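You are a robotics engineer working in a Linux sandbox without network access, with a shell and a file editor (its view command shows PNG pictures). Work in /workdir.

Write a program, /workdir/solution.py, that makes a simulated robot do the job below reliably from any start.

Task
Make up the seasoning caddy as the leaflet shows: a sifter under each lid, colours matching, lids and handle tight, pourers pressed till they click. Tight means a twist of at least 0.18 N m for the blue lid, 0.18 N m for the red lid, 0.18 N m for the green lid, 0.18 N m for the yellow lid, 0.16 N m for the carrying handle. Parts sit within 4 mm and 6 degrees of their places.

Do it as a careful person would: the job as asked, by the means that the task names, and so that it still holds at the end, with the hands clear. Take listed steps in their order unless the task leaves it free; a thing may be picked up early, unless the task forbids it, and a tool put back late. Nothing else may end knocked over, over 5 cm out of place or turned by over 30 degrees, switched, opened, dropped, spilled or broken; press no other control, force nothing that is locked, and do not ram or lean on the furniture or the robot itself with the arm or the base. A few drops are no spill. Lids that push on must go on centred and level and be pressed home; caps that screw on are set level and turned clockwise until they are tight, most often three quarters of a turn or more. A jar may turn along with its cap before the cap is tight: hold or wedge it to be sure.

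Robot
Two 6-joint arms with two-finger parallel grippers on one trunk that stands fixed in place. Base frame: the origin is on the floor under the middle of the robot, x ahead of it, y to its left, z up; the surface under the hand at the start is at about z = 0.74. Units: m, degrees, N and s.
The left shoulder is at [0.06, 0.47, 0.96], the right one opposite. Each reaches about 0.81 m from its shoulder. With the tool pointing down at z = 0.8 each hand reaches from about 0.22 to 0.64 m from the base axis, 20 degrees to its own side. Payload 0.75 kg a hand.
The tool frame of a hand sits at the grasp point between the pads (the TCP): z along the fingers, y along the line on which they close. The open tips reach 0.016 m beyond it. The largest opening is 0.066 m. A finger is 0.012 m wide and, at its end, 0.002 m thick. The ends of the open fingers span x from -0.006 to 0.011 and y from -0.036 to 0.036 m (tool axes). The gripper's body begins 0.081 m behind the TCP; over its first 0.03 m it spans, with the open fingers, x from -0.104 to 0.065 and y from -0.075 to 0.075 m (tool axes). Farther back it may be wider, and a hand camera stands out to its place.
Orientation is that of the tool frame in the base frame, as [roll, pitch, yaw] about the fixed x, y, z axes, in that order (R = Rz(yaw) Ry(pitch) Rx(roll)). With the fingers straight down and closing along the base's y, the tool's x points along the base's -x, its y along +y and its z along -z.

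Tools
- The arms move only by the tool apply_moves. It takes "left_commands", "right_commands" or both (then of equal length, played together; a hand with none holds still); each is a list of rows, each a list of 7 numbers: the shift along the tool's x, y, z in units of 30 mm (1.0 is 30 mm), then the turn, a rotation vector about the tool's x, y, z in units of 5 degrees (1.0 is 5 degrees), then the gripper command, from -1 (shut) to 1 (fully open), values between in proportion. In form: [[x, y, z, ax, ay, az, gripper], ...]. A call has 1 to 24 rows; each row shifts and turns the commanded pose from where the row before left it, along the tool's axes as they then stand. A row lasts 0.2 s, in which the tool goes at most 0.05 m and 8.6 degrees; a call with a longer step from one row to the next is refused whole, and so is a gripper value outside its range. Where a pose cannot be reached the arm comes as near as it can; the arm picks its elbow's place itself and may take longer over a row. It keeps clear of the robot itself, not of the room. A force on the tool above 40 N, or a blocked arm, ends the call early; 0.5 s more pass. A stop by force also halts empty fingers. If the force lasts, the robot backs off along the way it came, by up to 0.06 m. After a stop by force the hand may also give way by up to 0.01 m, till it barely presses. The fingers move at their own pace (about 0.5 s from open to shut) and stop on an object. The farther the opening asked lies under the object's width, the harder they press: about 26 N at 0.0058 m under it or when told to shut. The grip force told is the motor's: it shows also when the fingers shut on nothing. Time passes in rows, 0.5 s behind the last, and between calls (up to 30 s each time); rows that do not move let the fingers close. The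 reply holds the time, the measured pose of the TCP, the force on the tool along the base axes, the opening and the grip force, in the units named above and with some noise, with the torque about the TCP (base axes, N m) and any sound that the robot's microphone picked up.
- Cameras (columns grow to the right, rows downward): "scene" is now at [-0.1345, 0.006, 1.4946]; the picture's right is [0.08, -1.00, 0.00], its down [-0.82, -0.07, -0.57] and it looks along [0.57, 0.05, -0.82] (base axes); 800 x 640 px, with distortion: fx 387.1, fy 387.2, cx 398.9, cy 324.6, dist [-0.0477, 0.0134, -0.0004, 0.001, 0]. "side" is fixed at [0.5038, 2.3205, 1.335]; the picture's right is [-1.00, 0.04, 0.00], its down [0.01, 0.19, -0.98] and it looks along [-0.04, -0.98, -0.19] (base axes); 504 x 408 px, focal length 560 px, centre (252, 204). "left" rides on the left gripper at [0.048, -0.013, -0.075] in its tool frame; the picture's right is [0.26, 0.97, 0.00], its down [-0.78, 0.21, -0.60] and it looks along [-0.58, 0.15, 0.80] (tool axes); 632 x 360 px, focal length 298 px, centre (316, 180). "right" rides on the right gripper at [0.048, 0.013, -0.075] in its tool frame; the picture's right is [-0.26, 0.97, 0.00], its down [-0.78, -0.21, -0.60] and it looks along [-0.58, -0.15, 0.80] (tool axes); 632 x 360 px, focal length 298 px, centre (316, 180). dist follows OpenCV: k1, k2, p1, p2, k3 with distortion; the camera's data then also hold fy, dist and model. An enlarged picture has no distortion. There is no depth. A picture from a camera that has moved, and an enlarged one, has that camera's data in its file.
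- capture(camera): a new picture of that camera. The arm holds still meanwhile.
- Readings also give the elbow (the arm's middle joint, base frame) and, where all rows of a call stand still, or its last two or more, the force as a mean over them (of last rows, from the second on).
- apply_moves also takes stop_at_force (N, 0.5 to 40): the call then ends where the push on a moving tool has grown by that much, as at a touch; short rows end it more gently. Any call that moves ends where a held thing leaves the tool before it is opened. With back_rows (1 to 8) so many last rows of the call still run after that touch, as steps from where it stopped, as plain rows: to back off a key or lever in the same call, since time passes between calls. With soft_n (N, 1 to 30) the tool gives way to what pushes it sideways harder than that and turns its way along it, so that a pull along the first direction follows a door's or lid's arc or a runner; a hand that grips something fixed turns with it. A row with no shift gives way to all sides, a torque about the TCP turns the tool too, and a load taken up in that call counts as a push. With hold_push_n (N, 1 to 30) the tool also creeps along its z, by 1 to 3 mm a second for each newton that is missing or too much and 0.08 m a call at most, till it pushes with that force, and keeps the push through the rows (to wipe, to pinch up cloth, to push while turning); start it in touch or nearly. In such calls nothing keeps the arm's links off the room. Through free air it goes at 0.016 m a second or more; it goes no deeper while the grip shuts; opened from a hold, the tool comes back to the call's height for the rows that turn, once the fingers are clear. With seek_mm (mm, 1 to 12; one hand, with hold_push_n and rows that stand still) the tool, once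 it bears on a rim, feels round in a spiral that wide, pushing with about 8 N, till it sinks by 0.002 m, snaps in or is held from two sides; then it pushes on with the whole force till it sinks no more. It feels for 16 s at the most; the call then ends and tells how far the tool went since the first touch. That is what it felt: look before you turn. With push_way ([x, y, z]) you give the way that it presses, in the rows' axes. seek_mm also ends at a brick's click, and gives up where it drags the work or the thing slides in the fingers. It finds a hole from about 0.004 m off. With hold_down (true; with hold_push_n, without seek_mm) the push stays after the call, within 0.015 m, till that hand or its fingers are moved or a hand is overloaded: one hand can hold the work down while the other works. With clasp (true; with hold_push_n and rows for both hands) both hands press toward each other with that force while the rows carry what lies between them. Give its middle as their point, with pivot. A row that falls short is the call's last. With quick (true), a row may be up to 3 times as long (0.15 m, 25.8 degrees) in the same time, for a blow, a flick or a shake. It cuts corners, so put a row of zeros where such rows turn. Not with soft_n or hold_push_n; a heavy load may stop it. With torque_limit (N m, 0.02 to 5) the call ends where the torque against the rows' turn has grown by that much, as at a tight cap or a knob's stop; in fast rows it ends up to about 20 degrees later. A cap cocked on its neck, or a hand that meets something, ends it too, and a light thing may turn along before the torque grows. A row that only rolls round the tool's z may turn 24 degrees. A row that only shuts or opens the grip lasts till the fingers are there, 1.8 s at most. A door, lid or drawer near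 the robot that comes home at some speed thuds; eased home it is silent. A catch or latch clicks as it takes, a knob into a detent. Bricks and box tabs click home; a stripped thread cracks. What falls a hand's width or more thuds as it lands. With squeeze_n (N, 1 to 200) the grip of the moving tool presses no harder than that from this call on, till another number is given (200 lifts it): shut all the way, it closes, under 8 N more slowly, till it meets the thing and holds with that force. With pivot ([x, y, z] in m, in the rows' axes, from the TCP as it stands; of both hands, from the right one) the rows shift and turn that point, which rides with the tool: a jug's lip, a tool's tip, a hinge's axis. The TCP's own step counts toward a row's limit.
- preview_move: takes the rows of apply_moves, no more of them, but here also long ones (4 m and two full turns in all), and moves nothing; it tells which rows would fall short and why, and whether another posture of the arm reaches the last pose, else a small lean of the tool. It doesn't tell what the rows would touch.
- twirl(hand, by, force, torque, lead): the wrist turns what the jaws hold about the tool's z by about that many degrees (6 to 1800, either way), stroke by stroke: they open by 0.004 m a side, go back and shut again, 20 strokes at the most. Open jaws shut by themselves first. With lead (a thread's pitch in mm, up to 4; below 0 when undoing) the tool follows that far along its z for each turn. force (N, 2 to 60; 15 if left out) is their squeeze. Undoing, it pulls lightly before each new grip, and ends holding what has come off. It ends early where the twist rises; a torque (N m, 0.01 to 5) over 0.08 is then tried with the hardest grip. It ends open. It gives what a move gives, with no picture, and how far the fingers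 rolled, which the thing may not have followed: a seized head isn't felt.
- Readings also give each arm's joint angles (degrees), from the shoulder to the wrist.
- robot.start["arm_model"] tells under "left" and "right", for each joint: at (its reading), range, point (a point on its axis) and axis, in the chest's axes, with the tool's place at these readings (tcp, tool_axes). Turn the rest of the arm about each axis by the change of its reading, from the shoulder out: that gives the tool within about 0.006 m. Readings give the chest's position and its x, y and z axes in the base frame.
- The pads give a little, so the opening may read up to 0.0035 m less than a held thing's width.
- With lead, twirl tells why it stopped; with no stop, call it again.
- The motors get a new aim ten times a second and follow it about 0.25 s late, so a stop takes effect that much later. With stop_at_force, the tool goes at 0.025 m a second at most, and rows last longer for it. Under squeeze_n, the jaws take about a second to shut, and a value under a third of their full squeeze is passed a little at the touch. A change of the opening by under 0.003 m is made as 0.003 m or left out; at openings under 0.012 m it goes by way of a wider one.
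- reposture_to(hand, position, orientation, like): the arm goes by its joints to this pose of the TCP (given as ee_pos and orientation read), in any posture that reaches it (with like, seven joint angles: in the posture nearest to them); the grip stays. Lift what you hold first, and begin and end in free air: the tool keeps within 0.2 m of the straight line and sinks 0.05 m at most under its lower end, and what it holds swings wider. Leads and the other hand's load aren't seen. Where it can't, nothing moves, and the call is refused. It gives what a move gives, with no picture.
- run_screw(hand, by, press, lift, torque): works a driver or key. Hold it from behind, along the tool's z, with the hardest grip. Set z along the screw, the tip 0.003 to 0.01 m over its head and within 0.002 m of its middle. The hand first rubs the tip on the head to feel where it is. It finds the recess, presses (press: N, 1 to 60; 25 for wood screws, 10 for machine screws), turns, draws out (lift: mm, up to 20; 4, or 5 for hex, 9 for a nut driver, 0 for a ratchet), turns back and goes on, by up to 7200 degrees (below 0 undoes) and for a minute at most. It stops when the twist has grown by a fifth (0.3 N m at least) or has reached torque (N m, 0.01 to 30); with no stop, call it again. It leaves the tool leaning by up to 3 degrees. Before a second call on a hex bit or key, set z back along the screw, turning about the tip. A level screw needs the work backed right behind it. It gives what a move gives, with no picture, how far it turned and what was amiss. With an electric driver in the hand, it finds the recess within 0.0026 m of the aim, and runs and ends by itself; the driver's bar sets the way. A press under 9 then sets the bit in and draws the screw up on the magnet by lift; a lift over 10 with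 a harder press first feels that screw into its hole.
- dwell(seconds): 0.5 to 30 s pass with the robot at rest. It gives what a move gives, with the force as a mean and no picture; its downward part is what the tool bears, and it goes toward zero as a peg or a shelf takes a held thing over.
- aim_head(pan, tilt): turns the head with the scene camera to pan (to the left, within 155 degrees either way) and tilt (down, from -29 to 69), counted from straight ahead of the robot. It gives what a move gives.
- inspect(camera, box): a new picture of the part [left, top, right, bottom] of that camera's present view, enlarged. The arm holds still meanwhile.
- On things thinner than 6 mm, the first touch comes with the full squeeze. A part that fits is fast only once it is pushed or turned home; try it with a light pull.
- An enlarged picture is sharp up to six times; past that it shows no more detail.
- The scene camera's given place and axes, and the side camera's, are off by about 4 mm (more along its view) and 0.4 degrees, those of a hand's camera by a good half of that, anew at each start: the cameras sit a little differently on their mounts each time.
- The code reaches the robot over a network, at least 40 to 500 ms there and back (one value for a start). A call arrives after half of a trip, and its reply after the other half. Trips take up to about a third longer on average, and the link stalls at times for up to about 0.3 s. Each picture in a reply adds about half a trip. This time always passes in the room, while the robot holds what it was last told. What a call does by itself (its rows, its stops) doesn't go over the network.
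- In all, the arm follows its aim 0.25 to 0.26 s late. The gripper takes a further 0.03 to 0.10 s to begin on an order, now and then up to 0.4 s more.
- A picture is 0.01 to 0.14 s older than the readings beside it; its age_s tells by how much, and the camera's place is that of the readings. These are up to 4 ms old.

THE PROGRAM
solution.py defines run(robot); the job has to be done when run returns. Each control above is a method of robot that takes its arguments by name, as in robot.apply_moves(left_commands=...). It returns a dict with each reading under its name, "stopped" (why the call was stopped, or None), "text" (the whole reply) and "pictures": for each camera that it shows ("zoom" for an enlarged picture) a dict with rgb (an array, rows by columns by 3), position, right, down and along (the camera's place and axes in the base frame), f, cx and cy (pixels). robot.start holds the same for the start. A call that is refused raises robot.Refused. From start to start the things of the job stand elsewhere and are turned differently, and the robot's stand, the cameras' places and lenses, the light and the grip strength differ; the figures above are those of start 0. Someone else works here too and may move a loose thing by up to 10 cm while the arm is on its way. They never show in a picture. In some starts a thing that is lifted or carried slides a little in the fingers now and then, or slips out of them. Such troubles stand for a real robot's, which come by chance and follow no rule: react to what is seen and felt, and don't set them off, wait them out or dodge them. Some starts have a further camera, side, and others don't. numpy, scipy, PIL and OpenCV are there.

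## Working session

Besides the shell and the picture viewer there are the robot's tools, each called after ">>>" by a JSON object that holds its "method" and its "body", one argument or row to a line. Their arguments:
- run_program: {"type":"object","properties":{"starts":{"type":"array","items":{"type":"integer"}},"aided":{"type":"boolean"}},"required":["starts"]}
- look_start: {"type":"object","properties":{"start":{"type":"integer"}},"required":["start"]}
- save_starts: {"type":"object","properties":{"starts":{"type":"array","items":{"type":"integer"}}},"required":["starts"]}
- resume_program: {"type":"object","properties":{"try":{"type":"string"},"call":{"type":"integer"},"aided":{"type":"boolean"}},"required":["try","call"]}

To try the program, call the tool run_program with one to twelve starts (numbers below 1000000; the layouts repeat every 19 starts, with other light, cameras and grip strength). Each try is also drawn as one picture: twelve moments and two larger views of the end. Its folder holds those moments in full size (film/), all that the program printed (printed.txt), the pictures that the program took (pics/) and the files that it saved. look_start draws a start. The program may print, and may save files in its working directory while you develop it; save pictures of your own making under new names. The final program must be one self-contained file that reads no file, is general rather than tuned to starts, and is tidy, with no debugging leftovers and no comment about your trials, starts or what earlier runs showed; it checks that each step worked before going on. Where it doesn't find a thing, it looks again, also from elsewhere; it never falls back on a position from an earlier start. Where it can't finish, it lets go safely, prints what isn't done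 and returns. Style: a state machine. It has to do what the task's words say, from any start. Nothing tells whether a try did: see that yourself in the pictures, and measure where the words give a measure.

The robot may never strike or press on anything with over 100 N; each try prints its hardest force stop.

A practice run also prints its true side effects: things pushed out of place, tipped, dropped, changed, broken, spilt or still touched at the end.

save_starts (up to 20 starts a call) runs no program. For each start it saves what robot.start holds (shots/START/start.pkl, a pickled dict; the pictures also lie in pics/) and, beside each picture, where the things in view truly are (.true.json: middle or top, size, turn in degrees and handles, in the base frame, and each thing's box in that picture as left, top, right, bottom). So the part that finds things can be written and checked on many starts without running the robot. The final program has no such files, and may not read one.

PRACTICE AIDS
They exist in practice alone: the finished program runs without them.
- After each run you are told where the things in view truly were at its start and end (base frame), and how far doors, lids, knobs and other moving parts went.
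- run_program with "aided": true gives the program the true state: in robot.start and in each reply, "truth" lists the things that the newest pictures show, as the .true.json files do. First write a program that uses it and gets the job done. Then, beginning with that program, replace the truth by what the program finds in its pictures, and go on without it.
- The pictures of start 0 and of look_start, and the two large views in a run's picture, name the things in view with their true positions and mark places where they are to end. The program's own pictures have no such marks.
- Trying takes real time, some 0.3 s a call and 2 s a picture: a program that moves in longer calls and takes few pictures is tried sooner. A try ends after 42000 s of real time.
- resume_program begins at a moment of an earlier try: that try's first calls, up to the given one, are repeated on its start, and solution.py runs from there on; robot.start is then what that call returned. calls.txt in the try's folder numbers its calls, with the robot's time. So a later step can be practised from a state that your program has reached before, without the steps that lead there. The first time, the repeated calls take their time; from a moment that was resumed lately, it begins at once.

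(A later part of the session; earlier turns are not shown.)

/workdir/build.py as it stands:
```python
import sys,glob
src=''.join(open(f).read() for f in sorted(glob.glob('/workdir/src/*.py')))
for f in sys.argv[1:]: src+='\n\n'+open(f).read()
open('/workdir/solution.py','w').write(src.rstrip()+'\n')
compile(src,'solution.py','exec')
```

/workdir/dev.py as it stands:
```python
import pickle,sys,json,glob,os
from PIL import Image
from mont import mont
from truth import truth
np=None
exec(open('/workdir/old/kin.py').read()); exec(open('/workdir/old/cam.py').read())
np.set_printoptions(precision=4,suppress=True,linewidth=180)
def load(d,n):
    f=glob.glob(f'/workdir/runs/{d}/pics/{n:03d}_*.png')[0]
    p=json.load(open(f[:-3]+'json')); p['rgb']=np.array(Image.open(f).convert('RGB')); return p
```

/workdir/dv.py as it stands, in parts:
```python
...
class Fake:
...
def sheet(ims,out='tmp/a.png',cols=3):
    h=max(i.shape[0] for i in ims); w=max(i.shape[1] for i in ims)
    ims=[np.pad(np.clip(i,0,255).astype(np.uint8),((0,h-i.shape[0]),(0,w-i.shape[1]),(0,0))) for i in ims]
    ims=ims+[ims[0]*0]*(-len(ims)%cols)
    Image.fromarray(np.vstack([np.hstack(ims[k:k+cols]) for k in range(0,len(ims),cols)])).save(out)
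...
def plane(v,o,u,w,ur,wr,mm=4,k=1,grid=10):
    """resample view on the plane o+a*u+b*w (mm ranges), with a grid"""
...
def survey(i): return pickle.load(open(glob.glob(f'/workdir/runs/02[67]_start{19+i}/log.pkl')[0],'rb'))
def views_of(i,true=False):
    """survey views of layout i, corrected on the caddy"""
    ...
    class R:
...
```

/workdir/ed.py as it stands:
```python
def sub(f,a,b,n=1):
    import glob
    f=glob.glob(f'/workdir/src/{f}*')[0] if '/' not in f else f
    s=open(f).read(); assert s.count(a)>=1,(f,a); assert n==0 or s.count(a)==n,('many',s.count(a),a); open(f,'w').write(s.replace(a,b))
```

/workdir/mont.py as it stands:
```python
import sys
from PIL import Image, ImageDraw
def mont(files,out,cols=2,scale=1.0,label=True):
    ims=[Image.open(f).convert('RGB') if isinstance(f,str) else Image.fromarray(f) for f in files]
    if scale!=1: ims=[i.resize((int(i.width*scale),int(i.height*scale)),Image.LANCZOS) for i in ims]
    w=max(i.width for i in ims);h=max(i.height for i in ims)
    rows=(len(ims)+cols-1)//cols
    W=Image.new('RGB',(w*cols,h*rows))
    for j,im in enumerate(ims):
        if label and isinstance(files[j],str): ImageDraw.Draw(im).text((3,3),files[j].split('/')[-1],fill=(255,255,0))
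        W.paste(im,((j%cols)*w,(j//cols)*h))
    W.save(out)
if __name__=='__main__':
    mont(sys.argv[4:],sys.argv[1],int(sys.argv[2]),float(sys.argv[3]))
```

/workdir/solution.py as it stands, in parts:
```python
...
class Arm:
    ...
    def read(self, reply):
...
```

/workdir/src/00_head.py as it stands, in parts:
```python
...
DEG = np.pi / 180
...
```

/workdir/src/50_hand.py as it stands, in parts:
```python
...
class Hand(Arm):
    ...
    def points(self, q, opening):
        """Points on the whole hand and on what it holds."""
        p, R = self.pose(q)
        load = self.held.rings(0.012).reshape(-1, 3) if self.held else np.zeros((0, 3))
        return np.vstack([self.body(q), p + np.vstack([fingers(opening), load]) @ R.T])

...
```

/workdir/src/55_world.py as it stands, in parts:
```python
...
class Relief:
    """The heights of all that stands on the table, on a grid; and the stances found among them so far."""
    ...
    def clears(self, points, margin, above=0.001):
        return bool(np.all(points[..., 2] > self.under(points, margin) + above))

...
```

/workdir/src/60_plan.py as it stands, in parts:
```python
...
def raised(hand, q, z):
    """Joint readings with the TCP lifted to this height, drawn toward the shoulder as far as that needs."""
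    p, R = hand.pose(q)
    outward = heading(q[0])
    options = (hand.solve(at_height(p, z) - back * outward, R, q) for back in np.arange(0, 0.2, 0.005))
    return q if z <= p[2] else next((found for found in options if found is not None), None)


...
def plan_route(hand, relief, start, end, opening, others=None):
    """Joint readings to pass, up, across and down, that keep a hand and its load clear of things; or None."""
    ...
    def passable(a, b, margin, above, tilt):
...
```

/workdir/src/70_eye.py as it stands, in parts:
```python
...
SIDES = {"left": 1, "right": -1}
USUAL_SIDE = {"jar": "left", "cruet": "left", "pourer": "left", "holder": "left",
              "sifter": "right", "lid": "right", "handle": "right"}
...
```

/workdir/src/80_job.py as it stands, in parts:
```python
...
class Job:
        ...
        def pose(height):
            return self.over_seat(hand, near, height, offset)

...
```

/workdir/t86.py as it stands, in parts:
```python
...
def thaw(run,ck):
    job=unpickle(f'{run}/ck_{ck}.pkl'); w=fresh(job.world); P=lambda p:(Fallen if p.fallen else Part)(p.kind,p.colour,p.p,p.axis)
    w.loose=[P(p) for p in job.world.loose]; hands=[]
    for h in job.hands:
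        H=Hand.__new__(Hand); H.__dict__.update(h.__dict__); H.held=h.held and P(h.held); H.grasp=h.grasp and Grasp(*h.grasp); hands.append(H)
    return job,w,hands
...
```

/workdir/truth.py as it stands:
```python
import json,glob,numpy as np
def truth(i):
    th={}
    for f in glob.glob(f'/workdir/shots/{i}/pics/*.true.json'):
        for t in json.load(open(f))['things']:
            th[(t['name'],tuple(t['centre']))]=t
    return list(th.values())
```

```bash
cd /workdir && cat dv.py | head -60; df -h /workdir | tail -1; du -sh runs
```

```text
import pickle,sys,json,glob,os,time
from PIL import Image
from mont import mont
from truth import truth
for _f in sorted(glob.glob('/workdir/src/*.py')): exec(compile(open(_f).read(),_f,'exec'))
np.set_printoptions(precision=4,suppress=True,linewidth=180)
def load(d,n):
    f=glob.glob(f'/workdir/runs/{d}/pics/{n:03d}_*.png')[0]
    p=json.load(open(f[:-3]+'json')); p['rgb']=np.array(Image.open(f).convert('RGB')); return p
class Fake:
    def __init__(s,start): s.start=start
def start(i): return pickle.load(open(f'/workdir/shots/{i}/start.pkl','rb'))
def dots(im,px,col=(255,0,255),r=0):
    for u in np.asarray(px).reshape(-1,2):
        if np.all(np.abs(u)<5000): cv2.circle(im,(int(round(u[0])),int(round(u[1]))),r,col,-1)
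    return im

import types
def unpickle(path):
    m=types.ModuleType('<run_path>'); g=dict(globals())
    for f in ('exp/dev.py',): exec(open('/workdir/'+f).read(),g)
    m.__dict__.update(g); sys.modules['<run_path>']=m
    return pickle.load(open(glob.glob('/workdir/runs/'+path)[0],'rb'))
def sheet(ims,out='tmp/a.png',cols=3):
    h=max(i.shape[0] for i in ims); w=max(i.shape[1] for i in ims)
    ims=[np.pad(np.clip(i,0,255).astype(np.uint8),((0,h-i.shape[0]),(0,w-i.shape[1]),(0,0))) for i in ims]
    ims=ims+[ims[0]*0]*(-len(ims)%cols)
    Image.fromarray(np.vstack([np.hstack(ims[k:k+cols]) for k in range(0,len(ims),cols)])).save(out)
def img(v,k=1): return np.ascontiguousarray(np.clip(v.rgb*k,0,255).astype(np.uint8))
def plane(v,o,u,w,ur,wr,mm=4,k=1,grid=10):
    """resample view on the plane o+a*u+b*w (mm ranges), with a grid"""
    a=np.arange(ur[0],ur[1],1/mm); b=np.arange(wr[1],wr[0],-1/mm)
    P=o+(a[None,:,None]*u+b[:,None,None]*w)*1e-3
    im=np.ascontiguousarray(np.clip(sample(v.rgb,v.project(P))*k,0,255).astype(np.uint8))
    for x in range(-300,300,grid):
        for y in range(-300,300,grid):
            c=(int(round((x-ur[0])*mm)),int(round((wr[1]-y)*mm))); cv2.circle(im,c,2 if x==0 or y==0 else 1,(255,0,255) if (x%50 and y%50) else (0,255,255),-1)
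    return im
def overlay(v,part,half=None,size=360,reach=3):
    c=v.project(part.at(part.height/2)); half=half or int(v.scale(part.p)*max(.045,part.height*.62)); k=size/(2*half)
    M=np.array([[k,0,size/2-k*c[0]],[0,k,size/2-k*c[1]]]); im=cv2.warpAffine(img(v),M,(size,size),flags=cv2.INTER_CUBIC)
    T=lambda px: px*k+M[:,2]
    for g in part.edges(v.p): dots(im,T(v.project(g[0])),(0,255,255),1)
    dots(im,T(part.trace(v,reach)[1]),(255,0,255),1)
    return im
def survey(i): return pickle.load(open(glob.glob(f'/workdir/runs/02[67]_start{19+i}/log.pkl')[0],'rb'))
def views_of(i,true=False):
    """survey views of layout i, corrected on the caddy"""
    L=survey(i); pic=L['scene']
    v=View(pic,gain=ROOM_GREY/np.median(pic['rgb'].reshape(-1,3),0))
    cad,sc=search_caddy(v,np.array([.47,.07]),0.25,np.arange(0,360,3)*DEG); gain=BAMBOO/cad.colour(v)
    z=View(L['middle'],gain=gain); cad,sh=fit_board(z,cad,(0.008,0.006,0.004,0.002))
    if true:
        t=[t for t in L['truth'] if 'caddy' in t['name']][0]; z0=z; c2=Caddy(*t['centre'][:2],cad.yaw)
        z2,e,sh2=register(z.moved(np.r_[0,0,0,c2.p-cad.p],cad.p),c2); cad=c2
    else: z2,e,sh2=register(z,cad)
    out={}
    for k in ('scene','left','middle','right'):
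        out[k]=w=View(L[k],gain=gain); w.p=z2.p; w.R=z2.R
    return out,cad,L['truth'],sh2
/dev/vda        252G   21G   61G  26% /
19G	runs
```

```bash
cd /workdir && cat > t90.py <<'E'
from t86 import *
job,w,hands=thaw('058_start59',372); L,R=hands; r=Relief(w)
others=L.points(L.q,L.width); tree=cKDTree(others)
gap=lambda q:tree.query(R.points(q,max(R.opening,R.width)),distance_upper_bound=.2)[0].min()
print('L',L.pose()[0],L.q/DEG,'R',R.pose()[0],R.q/DEG,'gap',gap(R.q),gap(R.rest))
for z in np.arange(R.pose()[0][2],1.1,.025):
    a,b=raised(R,R.q,z),raised(R,R.rest,z)
    if a is None: print(z,None); continue
    print('z %.3f'%z,R.pose(a)[0],'up gap %.1f'%(1e3*min(gap(q) for q in np.linspace(R.q,a,10))),'across gap %.1f'%(1e3*min(gap(q) for q in np.linspace(a,b,40))),all(r.clears(R.points(q,R.opening),.016,.015) for q in np.linspace(a,b,30)[1:-1]))
E
python3 t90.py
```

```text
L [0.28 0.07 0.78] [-45.52  33.65 118.41 -94.7   38.89 139.8 ] R [0.28 0.06 0.86] [68.33 38.02 74.42 -2.79 48.71  2.6 ] gap 0.015258107525280295 inf
z 0.858 [0.28 0.06 0.86] up gap 15.3 across gap 7.9 True
z 0.883 [0.28 0.06 0.88] up gap 12.8 across gap 14.4 True
z 0.908 [0.28 0.06 0.91] up gap 12.0 across gap 12.0 True
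z 0.933 [0.28 0.06 0.93] up gap 9.8 across gap 9.8 True
z 0.958 [0.28 0.06 0.96] up gap 8.2 across gap 16.5 True
z 0.983 [0.28 0.06 0.98] up gap 7.6 across gap 29.1 True
z 1.008 [0.28 0.06 1.01] up gap 7.1 across gap 50.9 True
z 1.033 [0.28 0.06 1.03] up gap 6.6 across gap 74.4 True
z 1.058 [0.28 0.06 1.06] up gap 5.7 across gap 98.0 True
z 1.083 [0.27 0.05 1.08] up gap 4.9 across gap 123.4 True
```

```bash
cd /workdir && cat > t91.py <<'E'
from dv import *
ims=[]
for i in range(19):
    V,cad,T,sh=views_of(i)
    im=plane(V['middle'],cad.p,cad.R[:,0],cad.R[:,1],(-160,160),(-85,85),mm=1,k=1.2,grid=1000)
    cv2.putText(im,str(i),(140,165),0,.5,(255,255,0),1); ims.append(im)
sheet(ims,'tmp/a.png',4)
E
python3 t91.py
cat > /tmp/e.py <<'E'
from ed import sub
sub('60','''    def passable(a, b, margin, above, tilt):
''','''    def passable(a, b, margin, above, least_gap, tilt):
''')
sub('60','''    least_gap = min(0.03, *(0.8 * gap(hand.points(q, opening)) for q in (start, end)))
    low, high = sorted(hand.pose(q)[0][2] for q in (start, end))
    # Where there is no other way, the hand may brush something as it rises, and an open vessel may tilt further.
    for (dip, tilt), z in itertools.product(((0, 14 * DEG), (0.05, 40 * DEG)), np.arange(low, max(high, 1.1), 0.025)):
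        a, b = raised(hand, start, z), raised(hand, end, z)
        if a is not None and b is not None and passable(a, b, 0.016, 0.015, tilt):
            if passable(start, a, 0.002, -dip, tilt) and passable(b, end, 0.002, 0.0, tilt):
''','''    apart = min(0.0375, *(gap(hand.points(q, opening)) for q in (start, end)))
    low, high = sorted(hand.pose(q)[0][2] for q in (start, end))
    # Where there is no other way, the hand may brush something as it rises, pass nearer to the other hand,
    # and tilt an open vessel further.
    leeways = (0.0, 0.8 * apart, 14 * DEG), (0.05, 0.5 * apart, 40 * DEG)
    for (dip, *limits), z in itertools.product(leeways, np.arange(low, max(high, 1.1), 0.025)):
        a, b = raised(hand, start, z), raised(hand, end, z)
        if a is not None and b is not None and passable(a, b, 0.016, 0.015, *limits):
            if passable(start, a, 0.002, -dip, *limits) and passable(b, end, 0.002, 0.0, *limits):
''')
sub('80','''        part, site = self.steps[0]
        self.eye.survey(self.world, SIDES if self.world.missing else [USUAL_SIDE[part.kind]])
''','''        self.eye.survey(self.world, SIDES if self.world.missing else [USUAL_SIDE[self.steps[0][0].kind]])
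''')
E
PYTHONPATH=. python3 /tmp/e.py && cat >> t90.py <<'E'
route=plan_route(R,r,R.q,R.rest,max(R.opening,R.width),others); print([R.pose(q)[0] for q in route], min(gap(q) for a,b in itertools.pairwise(route) for q in np.linspace(a,b,80)))
E
python3 t90.py | tail -1
```

```text
[array([0.28, 0.06, 0.86]), array([0.28, 0.06, 0.86]), array([ 0.22, -0.66,  1.05]), array([ 0.22, -0.66,  1.05])] 0.007775003306526419
```

View /workdir/tmp/a.png

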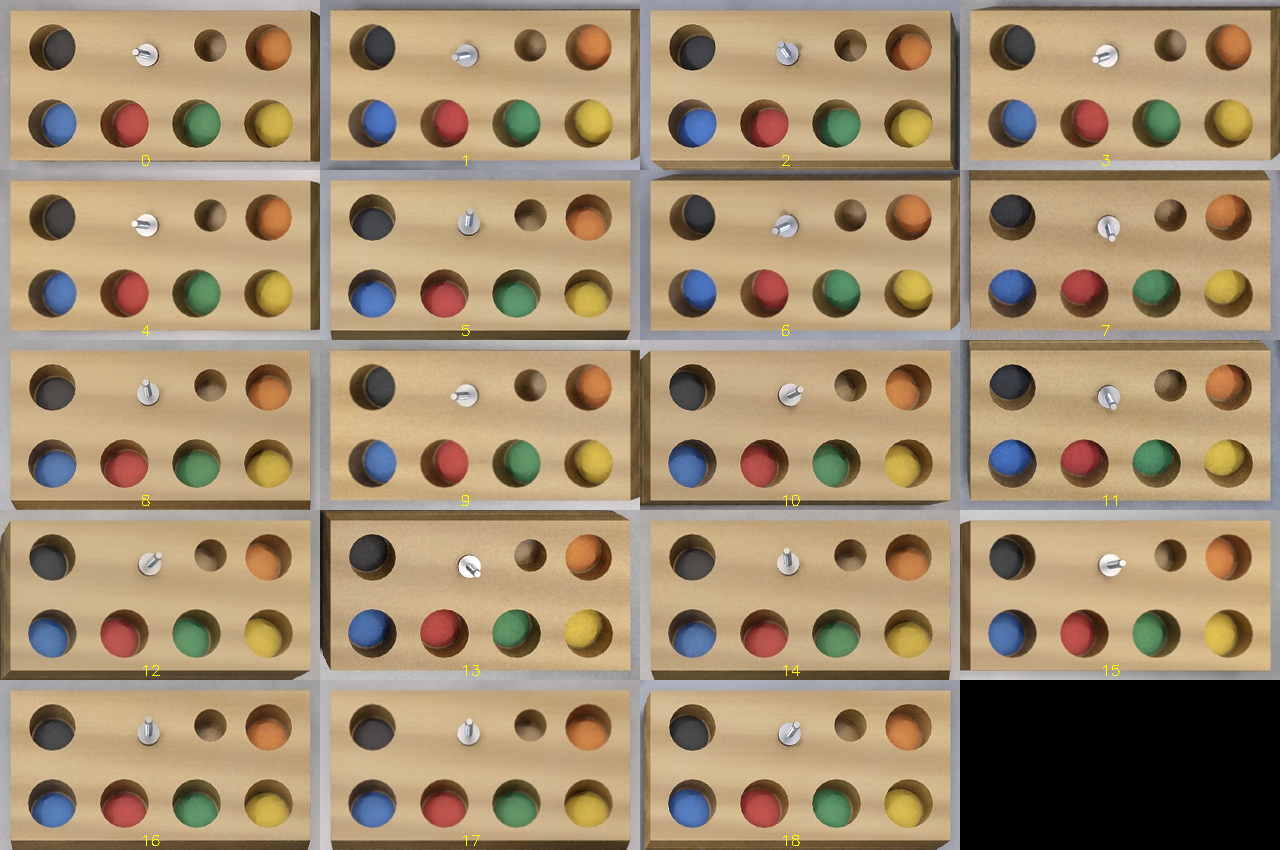

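```bash
cd /workdir && PYTHONPATH=. python3 - <<'E'
from ed import sub
sub('60','(0.05, 0.5 * apart, 40 * DEG)','(0.05, 0.6 * apart, 40 * DEG)')
E
python3 t90.py | tail -1
cat > lint.py <<'E'
import ast,re,collections,symtable
src=open('solution.py').read(); tree=ast.parse(src)
words=collections.Counter()
for n in ast.walk(tree):
    if isinstance(n,ast.Name) and isinstance(n.ctx,ast.Load): words[n.id]+=1
    if isinstance(n,ast.Attribute) and isinstance(n.ctx,ast.Load): words[n.attr]+=1
for n in ast.walk(tree):
    if isinstance(n,(ast.FunctionDef,ast.ClassDef)) and not words[n.name] and not n.name.startswith('__'): print('unused def',n.name,n.lineno)
    if isinstance(n,ast.Attribute) and isinstance(n.ctx,ast.Store) and not words[n.attr]: print('unused attr',n.attr,n.lineno)
    if isinstance(n,(ast.Import,ast.ImportFrom)):
        for a in n.names:
            if not words[a.asname or a.name]: print('unused import',a.name)
for n in tree.body:
    if isinstance(n,ast.Assign):
        for t in ast.walk(n):
            if isinstance(t,ast.Name) and isinstance(t.ctx,ast.Store) and not words[t.id] and t.id!='_': print('unused global',t.id,n.lineno)
for f in ast.walk(tree):
    if isinstance(f,ast.FunctionDef):
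        loads={n.id for n in ast.walk(f) if isinstance(n,ast.Name) and isinstance(n.ctx,ast.Load)}
        for n in ast.walk(f):
            if isinstance(n,ast.Name) and isinstance(n.ctx,ast.Store) and n.id not in loads and n.id!='_': print('unused local',f.name,n.id,n.lineno)
        for a in f.args.args:
            if a.arg not in loads and a.arg!='self': print('unused arg',f.name,a.arg,f.lineno)
# defaults never overridden
calls=collections.defaultdict(list)
for n in ast.walk(tree):
    if isinstance(n,ast.Call): calls[n.func.attr if isinstance(n.func,ast.Attribute) else getattr(n.func,'id','')].append(n)
for f in ast.walk(tree):
    if isinstance(f,ast.FunctionDef) and f.args.defaults and f.name!='__init__':
        args=[a.arg for a in f.args.args]; off=args[0]=='self'
        for k in range(len(args)-len(f.args.defaults),len(args)):
            given=[len(c.args)>k-off or any(w.arg in(args[k],None) for w in c.keywords) or any(isinstance(a,ast.Starred) for a in c.args) for c in calls[f.name]]
            if not any(given): print('default never changed',f.name,args[k])
            if all(given): print('default never used',f.name,args[k])
for k,l in enumerate(src.split('\n')):
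    if len(l)>120: print('long',k+1,len(l))
E
python3 build.py && python3 lint.py | tr '\n' ';'
```

```text
[array([0.28, 0.06, 0.86]), array([0.28, 0.06, 0.86]), array([ 0.22, -0.66,  1.05]), array([ 0.22, -0.66,  1.05])] 0.007775003306526419
unused def rot_x 28;unused def on_level 402;unused attr grip_force 212;unused global WRIST_UP 129;unused arg edges eye 657;default never used gauss_newton steps;default never used wrench_torques torque;default never changed search plane;default never changed register reaches;default never changed fit_resting reaches;default never used plan_route others;default never used send openings;default never changed line turn;default never changed shows margin;default never used hide grow;default never used site height;default never changed hide_in grow;long 180 121;long 681 126;long 869 121;long 900 121;long 1251 122;long 1329 124;long 1359 128;long 1360 122;long 1426 121;long 1497 126;long 1502 122;long 1520 123;long 1647 122;long 1653 122;long 1677 122;long 1724 124;long 1825 128;long 1843 124;long 1874 121;long 1901 121;long 1926 123;long 1995 123;long 2026 122;long 2311 133;long 2392 121;long 2529 127;
```

```bash
cd /workdir && cp -r src old/src_059pre && grep -n "gauss_newton(\|wrench_torques(\|plan_route(\|\.send(\|\.hide(\|\.site(\|\.ray(\|WRIST_UP\|rot_x\|\.shows(.*,\|hide_in(" solution.py | cut -c1-150; for n in 180 681 869 900 1251 1329 1359 1360 1426 1497 1502 1520 1647 1653 1677 1724 1825 1843 1874 1901 1926 1995 2026 2311 2392 2529; do echo "$n: $(sed -n ${n}p solution.py)"; done
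```

```text
28:def rot_x(a):
98:def gauss_newton(residual, x, steps=3, scale=None):
129:WRIST_DOWN, WRIST_UP = np.array([[0, 0, 0, 0, 1.0, 0], [0, 0, 0, 0, -1.0, 0]])
170:def wrench_torques(q, force, torque=(0, 0, 0)):
257:        return sag(q) + wrench_torques(q, force, torque) / STIFFNESS
303:        stopped = self.send(aims, **options)
349:        return self.send([self.aim], [opening], **options)
404:        d = self.ray(pixels)
420:            part.hide_in(view)
593:            total += np.where(view.shows(pixels), plain, UNSEEN).sum(1)
675:        return np.median(sample(view.raw, pixels[view.shows(pixels)]), 0)
728:        board = kind(*gauss_newton(residual, start, 2, max(0.5, pixels / 5))[0])
743:        x = gauss_newton(residual, x, 2, max(0.4, pixels / 6))[0]
878:    def hide_in(self, view, grow=3):
881:            view.hide(np.vstack(pair), grow)
963:        x = gauss_newton(residual, x, 2, 0.6)[0]
1120:            view.hide(p + points[points[:, 2] > -0.03] @ R.T, 2)
1121:            view.hide(p + points[(points[:, 2] < -0.02) & (points[:, 2] > -0.06)] @ R.T, 2)
1123:    def hide_in(self, view):
1126:        view.hide(p + BODY[BODY[:, 2] > -0.15] @ R.T, 4)
1205:        self.calibration = gauss_newton(residual, self.calibration, 3)[0]
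1414:        point, under = self.caddy.site(site, height), [other for other in self.stack(site) if other.kind != part.kind]
1465:            parts.append(Part("stud", "steel", world.caddy.site("stud", WELL_DEPTH)))
1778:def plan_route(hand, relief, start, end, opening, others=None):
1934:    view.hide(world.leaflet.edges(view.p)[0][0], 3)
1938:        view.hide(world.caddy.place(box(*zip(-Caddy.HALF, Caddy.HALF), (TABLE - TOP, 0), 1)), 2)
1949:            found.hide_in(view)
2010:            view.hide(world.edge.place(box((-0.2, 0), (-1, 1), (0, 0), 0.1)), 2)
2085:        route = None if q is None else plan_route(hand, Relief(self.world), hand.q, q, max(hand.opening, hand.width),
2156:        return part.p[2] - self.world.caddy.site(self.steps[0][1], SEATS[part.kind].home)[2]
180:     return np.array([0, 0.2 * upper[1] + 0.225 * fore[1] - 0.2, 0.2 * fore[2], 0.07 * tool[3], 0.025 * tool[4], 0]) * DEG
681:     EDGES = [(point - 0.007 * UP * (inward[0] > 0.5), inward, along) for point, inward, along in rectangle_edges(HALF, 0.014)]
869:         return (r < np.interp(z, shape[1], shape[0]) + margin) & (z > shape[1, 0] - margin) & (z < shape[1, -1] + margin)
900:                 for j, way, shown in ((k - 1, -1, (below > least) & (above < 0)), (k, 1, (above > least) & (below < 0))):
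1251:             raise Trouble(f"the {self.name} hand's fingers stopped at {1000 * self.width:.1f} mm, not {1000 * width:.1f}")
1329:         scores = np.array([pose.contrast(view, shifts, 0.0012, 2) - toll(shifts, turn) for pose, turn in zip(poses, turns)])
1359:             + [(Part("pourer", c), c) for c in SAUCES] + [(Part("holder", "steel"), "steel"), (Part("handle", "wood"), "stud")])
1360: # The height of a part's foot over the wells' floors where it enters its seat, where it rests in it, and where it is home.
1426:                 if norm((other.middle - part.middle)[:2]) > 0.015 and norm(other.middle - eye) < norm(part.middle - eye)]
1497:         return max(np.max((tray.outside(low) + RIM / 2) * -np.sign(tray.outside(point)), initial=-1.0) for tray in self.trays)
1502:         return self.CELL * (cv2.distanceTransform(bare, cv2.DIST_L2, 5) - cv2.distanceTransform(1 - bare, cv2.DIST_L2, 5))
1520: RELAY_GRIPS = GRIPS | {"handle": Grip((0.09, 0.11, 0.06, 0.035), 0.004, (90, 75, 105, 60, 120, -90, -75, -105, -60, -120))}
1647:     """The part set down on bare, flat places, those nearest to a point first; with these axes, or as it usually rests."""
1653:         for spot in [part.laid(point, axis) for axis in axes] or resting_poses(Part(part.kind, part.colour), point, YAWS):
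1677:                     second = first and plan_transfer([giver], relief, spot, spot.laid(world.floor(spot.mark), then), grip)
1724:         holds = [stance for grasp in grasps(JAR_HOLD) for stance in stances(holder, relief, jar, grasp, 0.055, 4 * DEG)[:8]]
1825:     rim = np.array([row[0] for row in rectangle_edges(Caddy.HALF, 0.015)] + list(box(*zip(-Caddy.HALF, Caddy.HALF), (0, 0), 1)))
1843:     way, before = csgraph.dijkstra(csr_matrix((length, (a, b)), (len(poses),) * 2), indices=start, return_predecessors=True)
1874:         if len(qs) > min(3, len(path) - 1) and loaded.clears(hand.points(qs[0], wall.width + 0.016) + 0.012 * UP, 0.004):
1901:     moved, share = fit_board(view.without([*world.parts(), *covering]), world.caddy, (0.008, 0.006, 0.004, 0.002, 0.001))
1926:         if fallen.axis @ found.axis < np.cos(20 * DEG) and fallen.evidence(view) > max(standing.evidence(view) + 3, AMPLE):
1995:             world.trays[side] = fit_board(view, search(view, turned(Tray, 0.48, y, range(-8, 9, 2)), 0.09, 0.005, 2)[0])[0]
2026:                 find_missing(world, view, sorted(parts, key=lambda part: list(USUAL_SIDE).index(part.kind)), centre, 0.25)
2311:         options = [(stance, spot) for spot in [*spots, self.source] for stance in stances(hand, relief, spot, hand.grasp, 0.035)[:1]]
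2392:         """The stance in which the part was set in, if the hand is still there; then others, each unlike those before."""
2529:                     hand.move(hand.pose()[0] - np.min(points[:, 2] - Relief(self.world).under(points, 0.002)) * UP, step=0.012)
```

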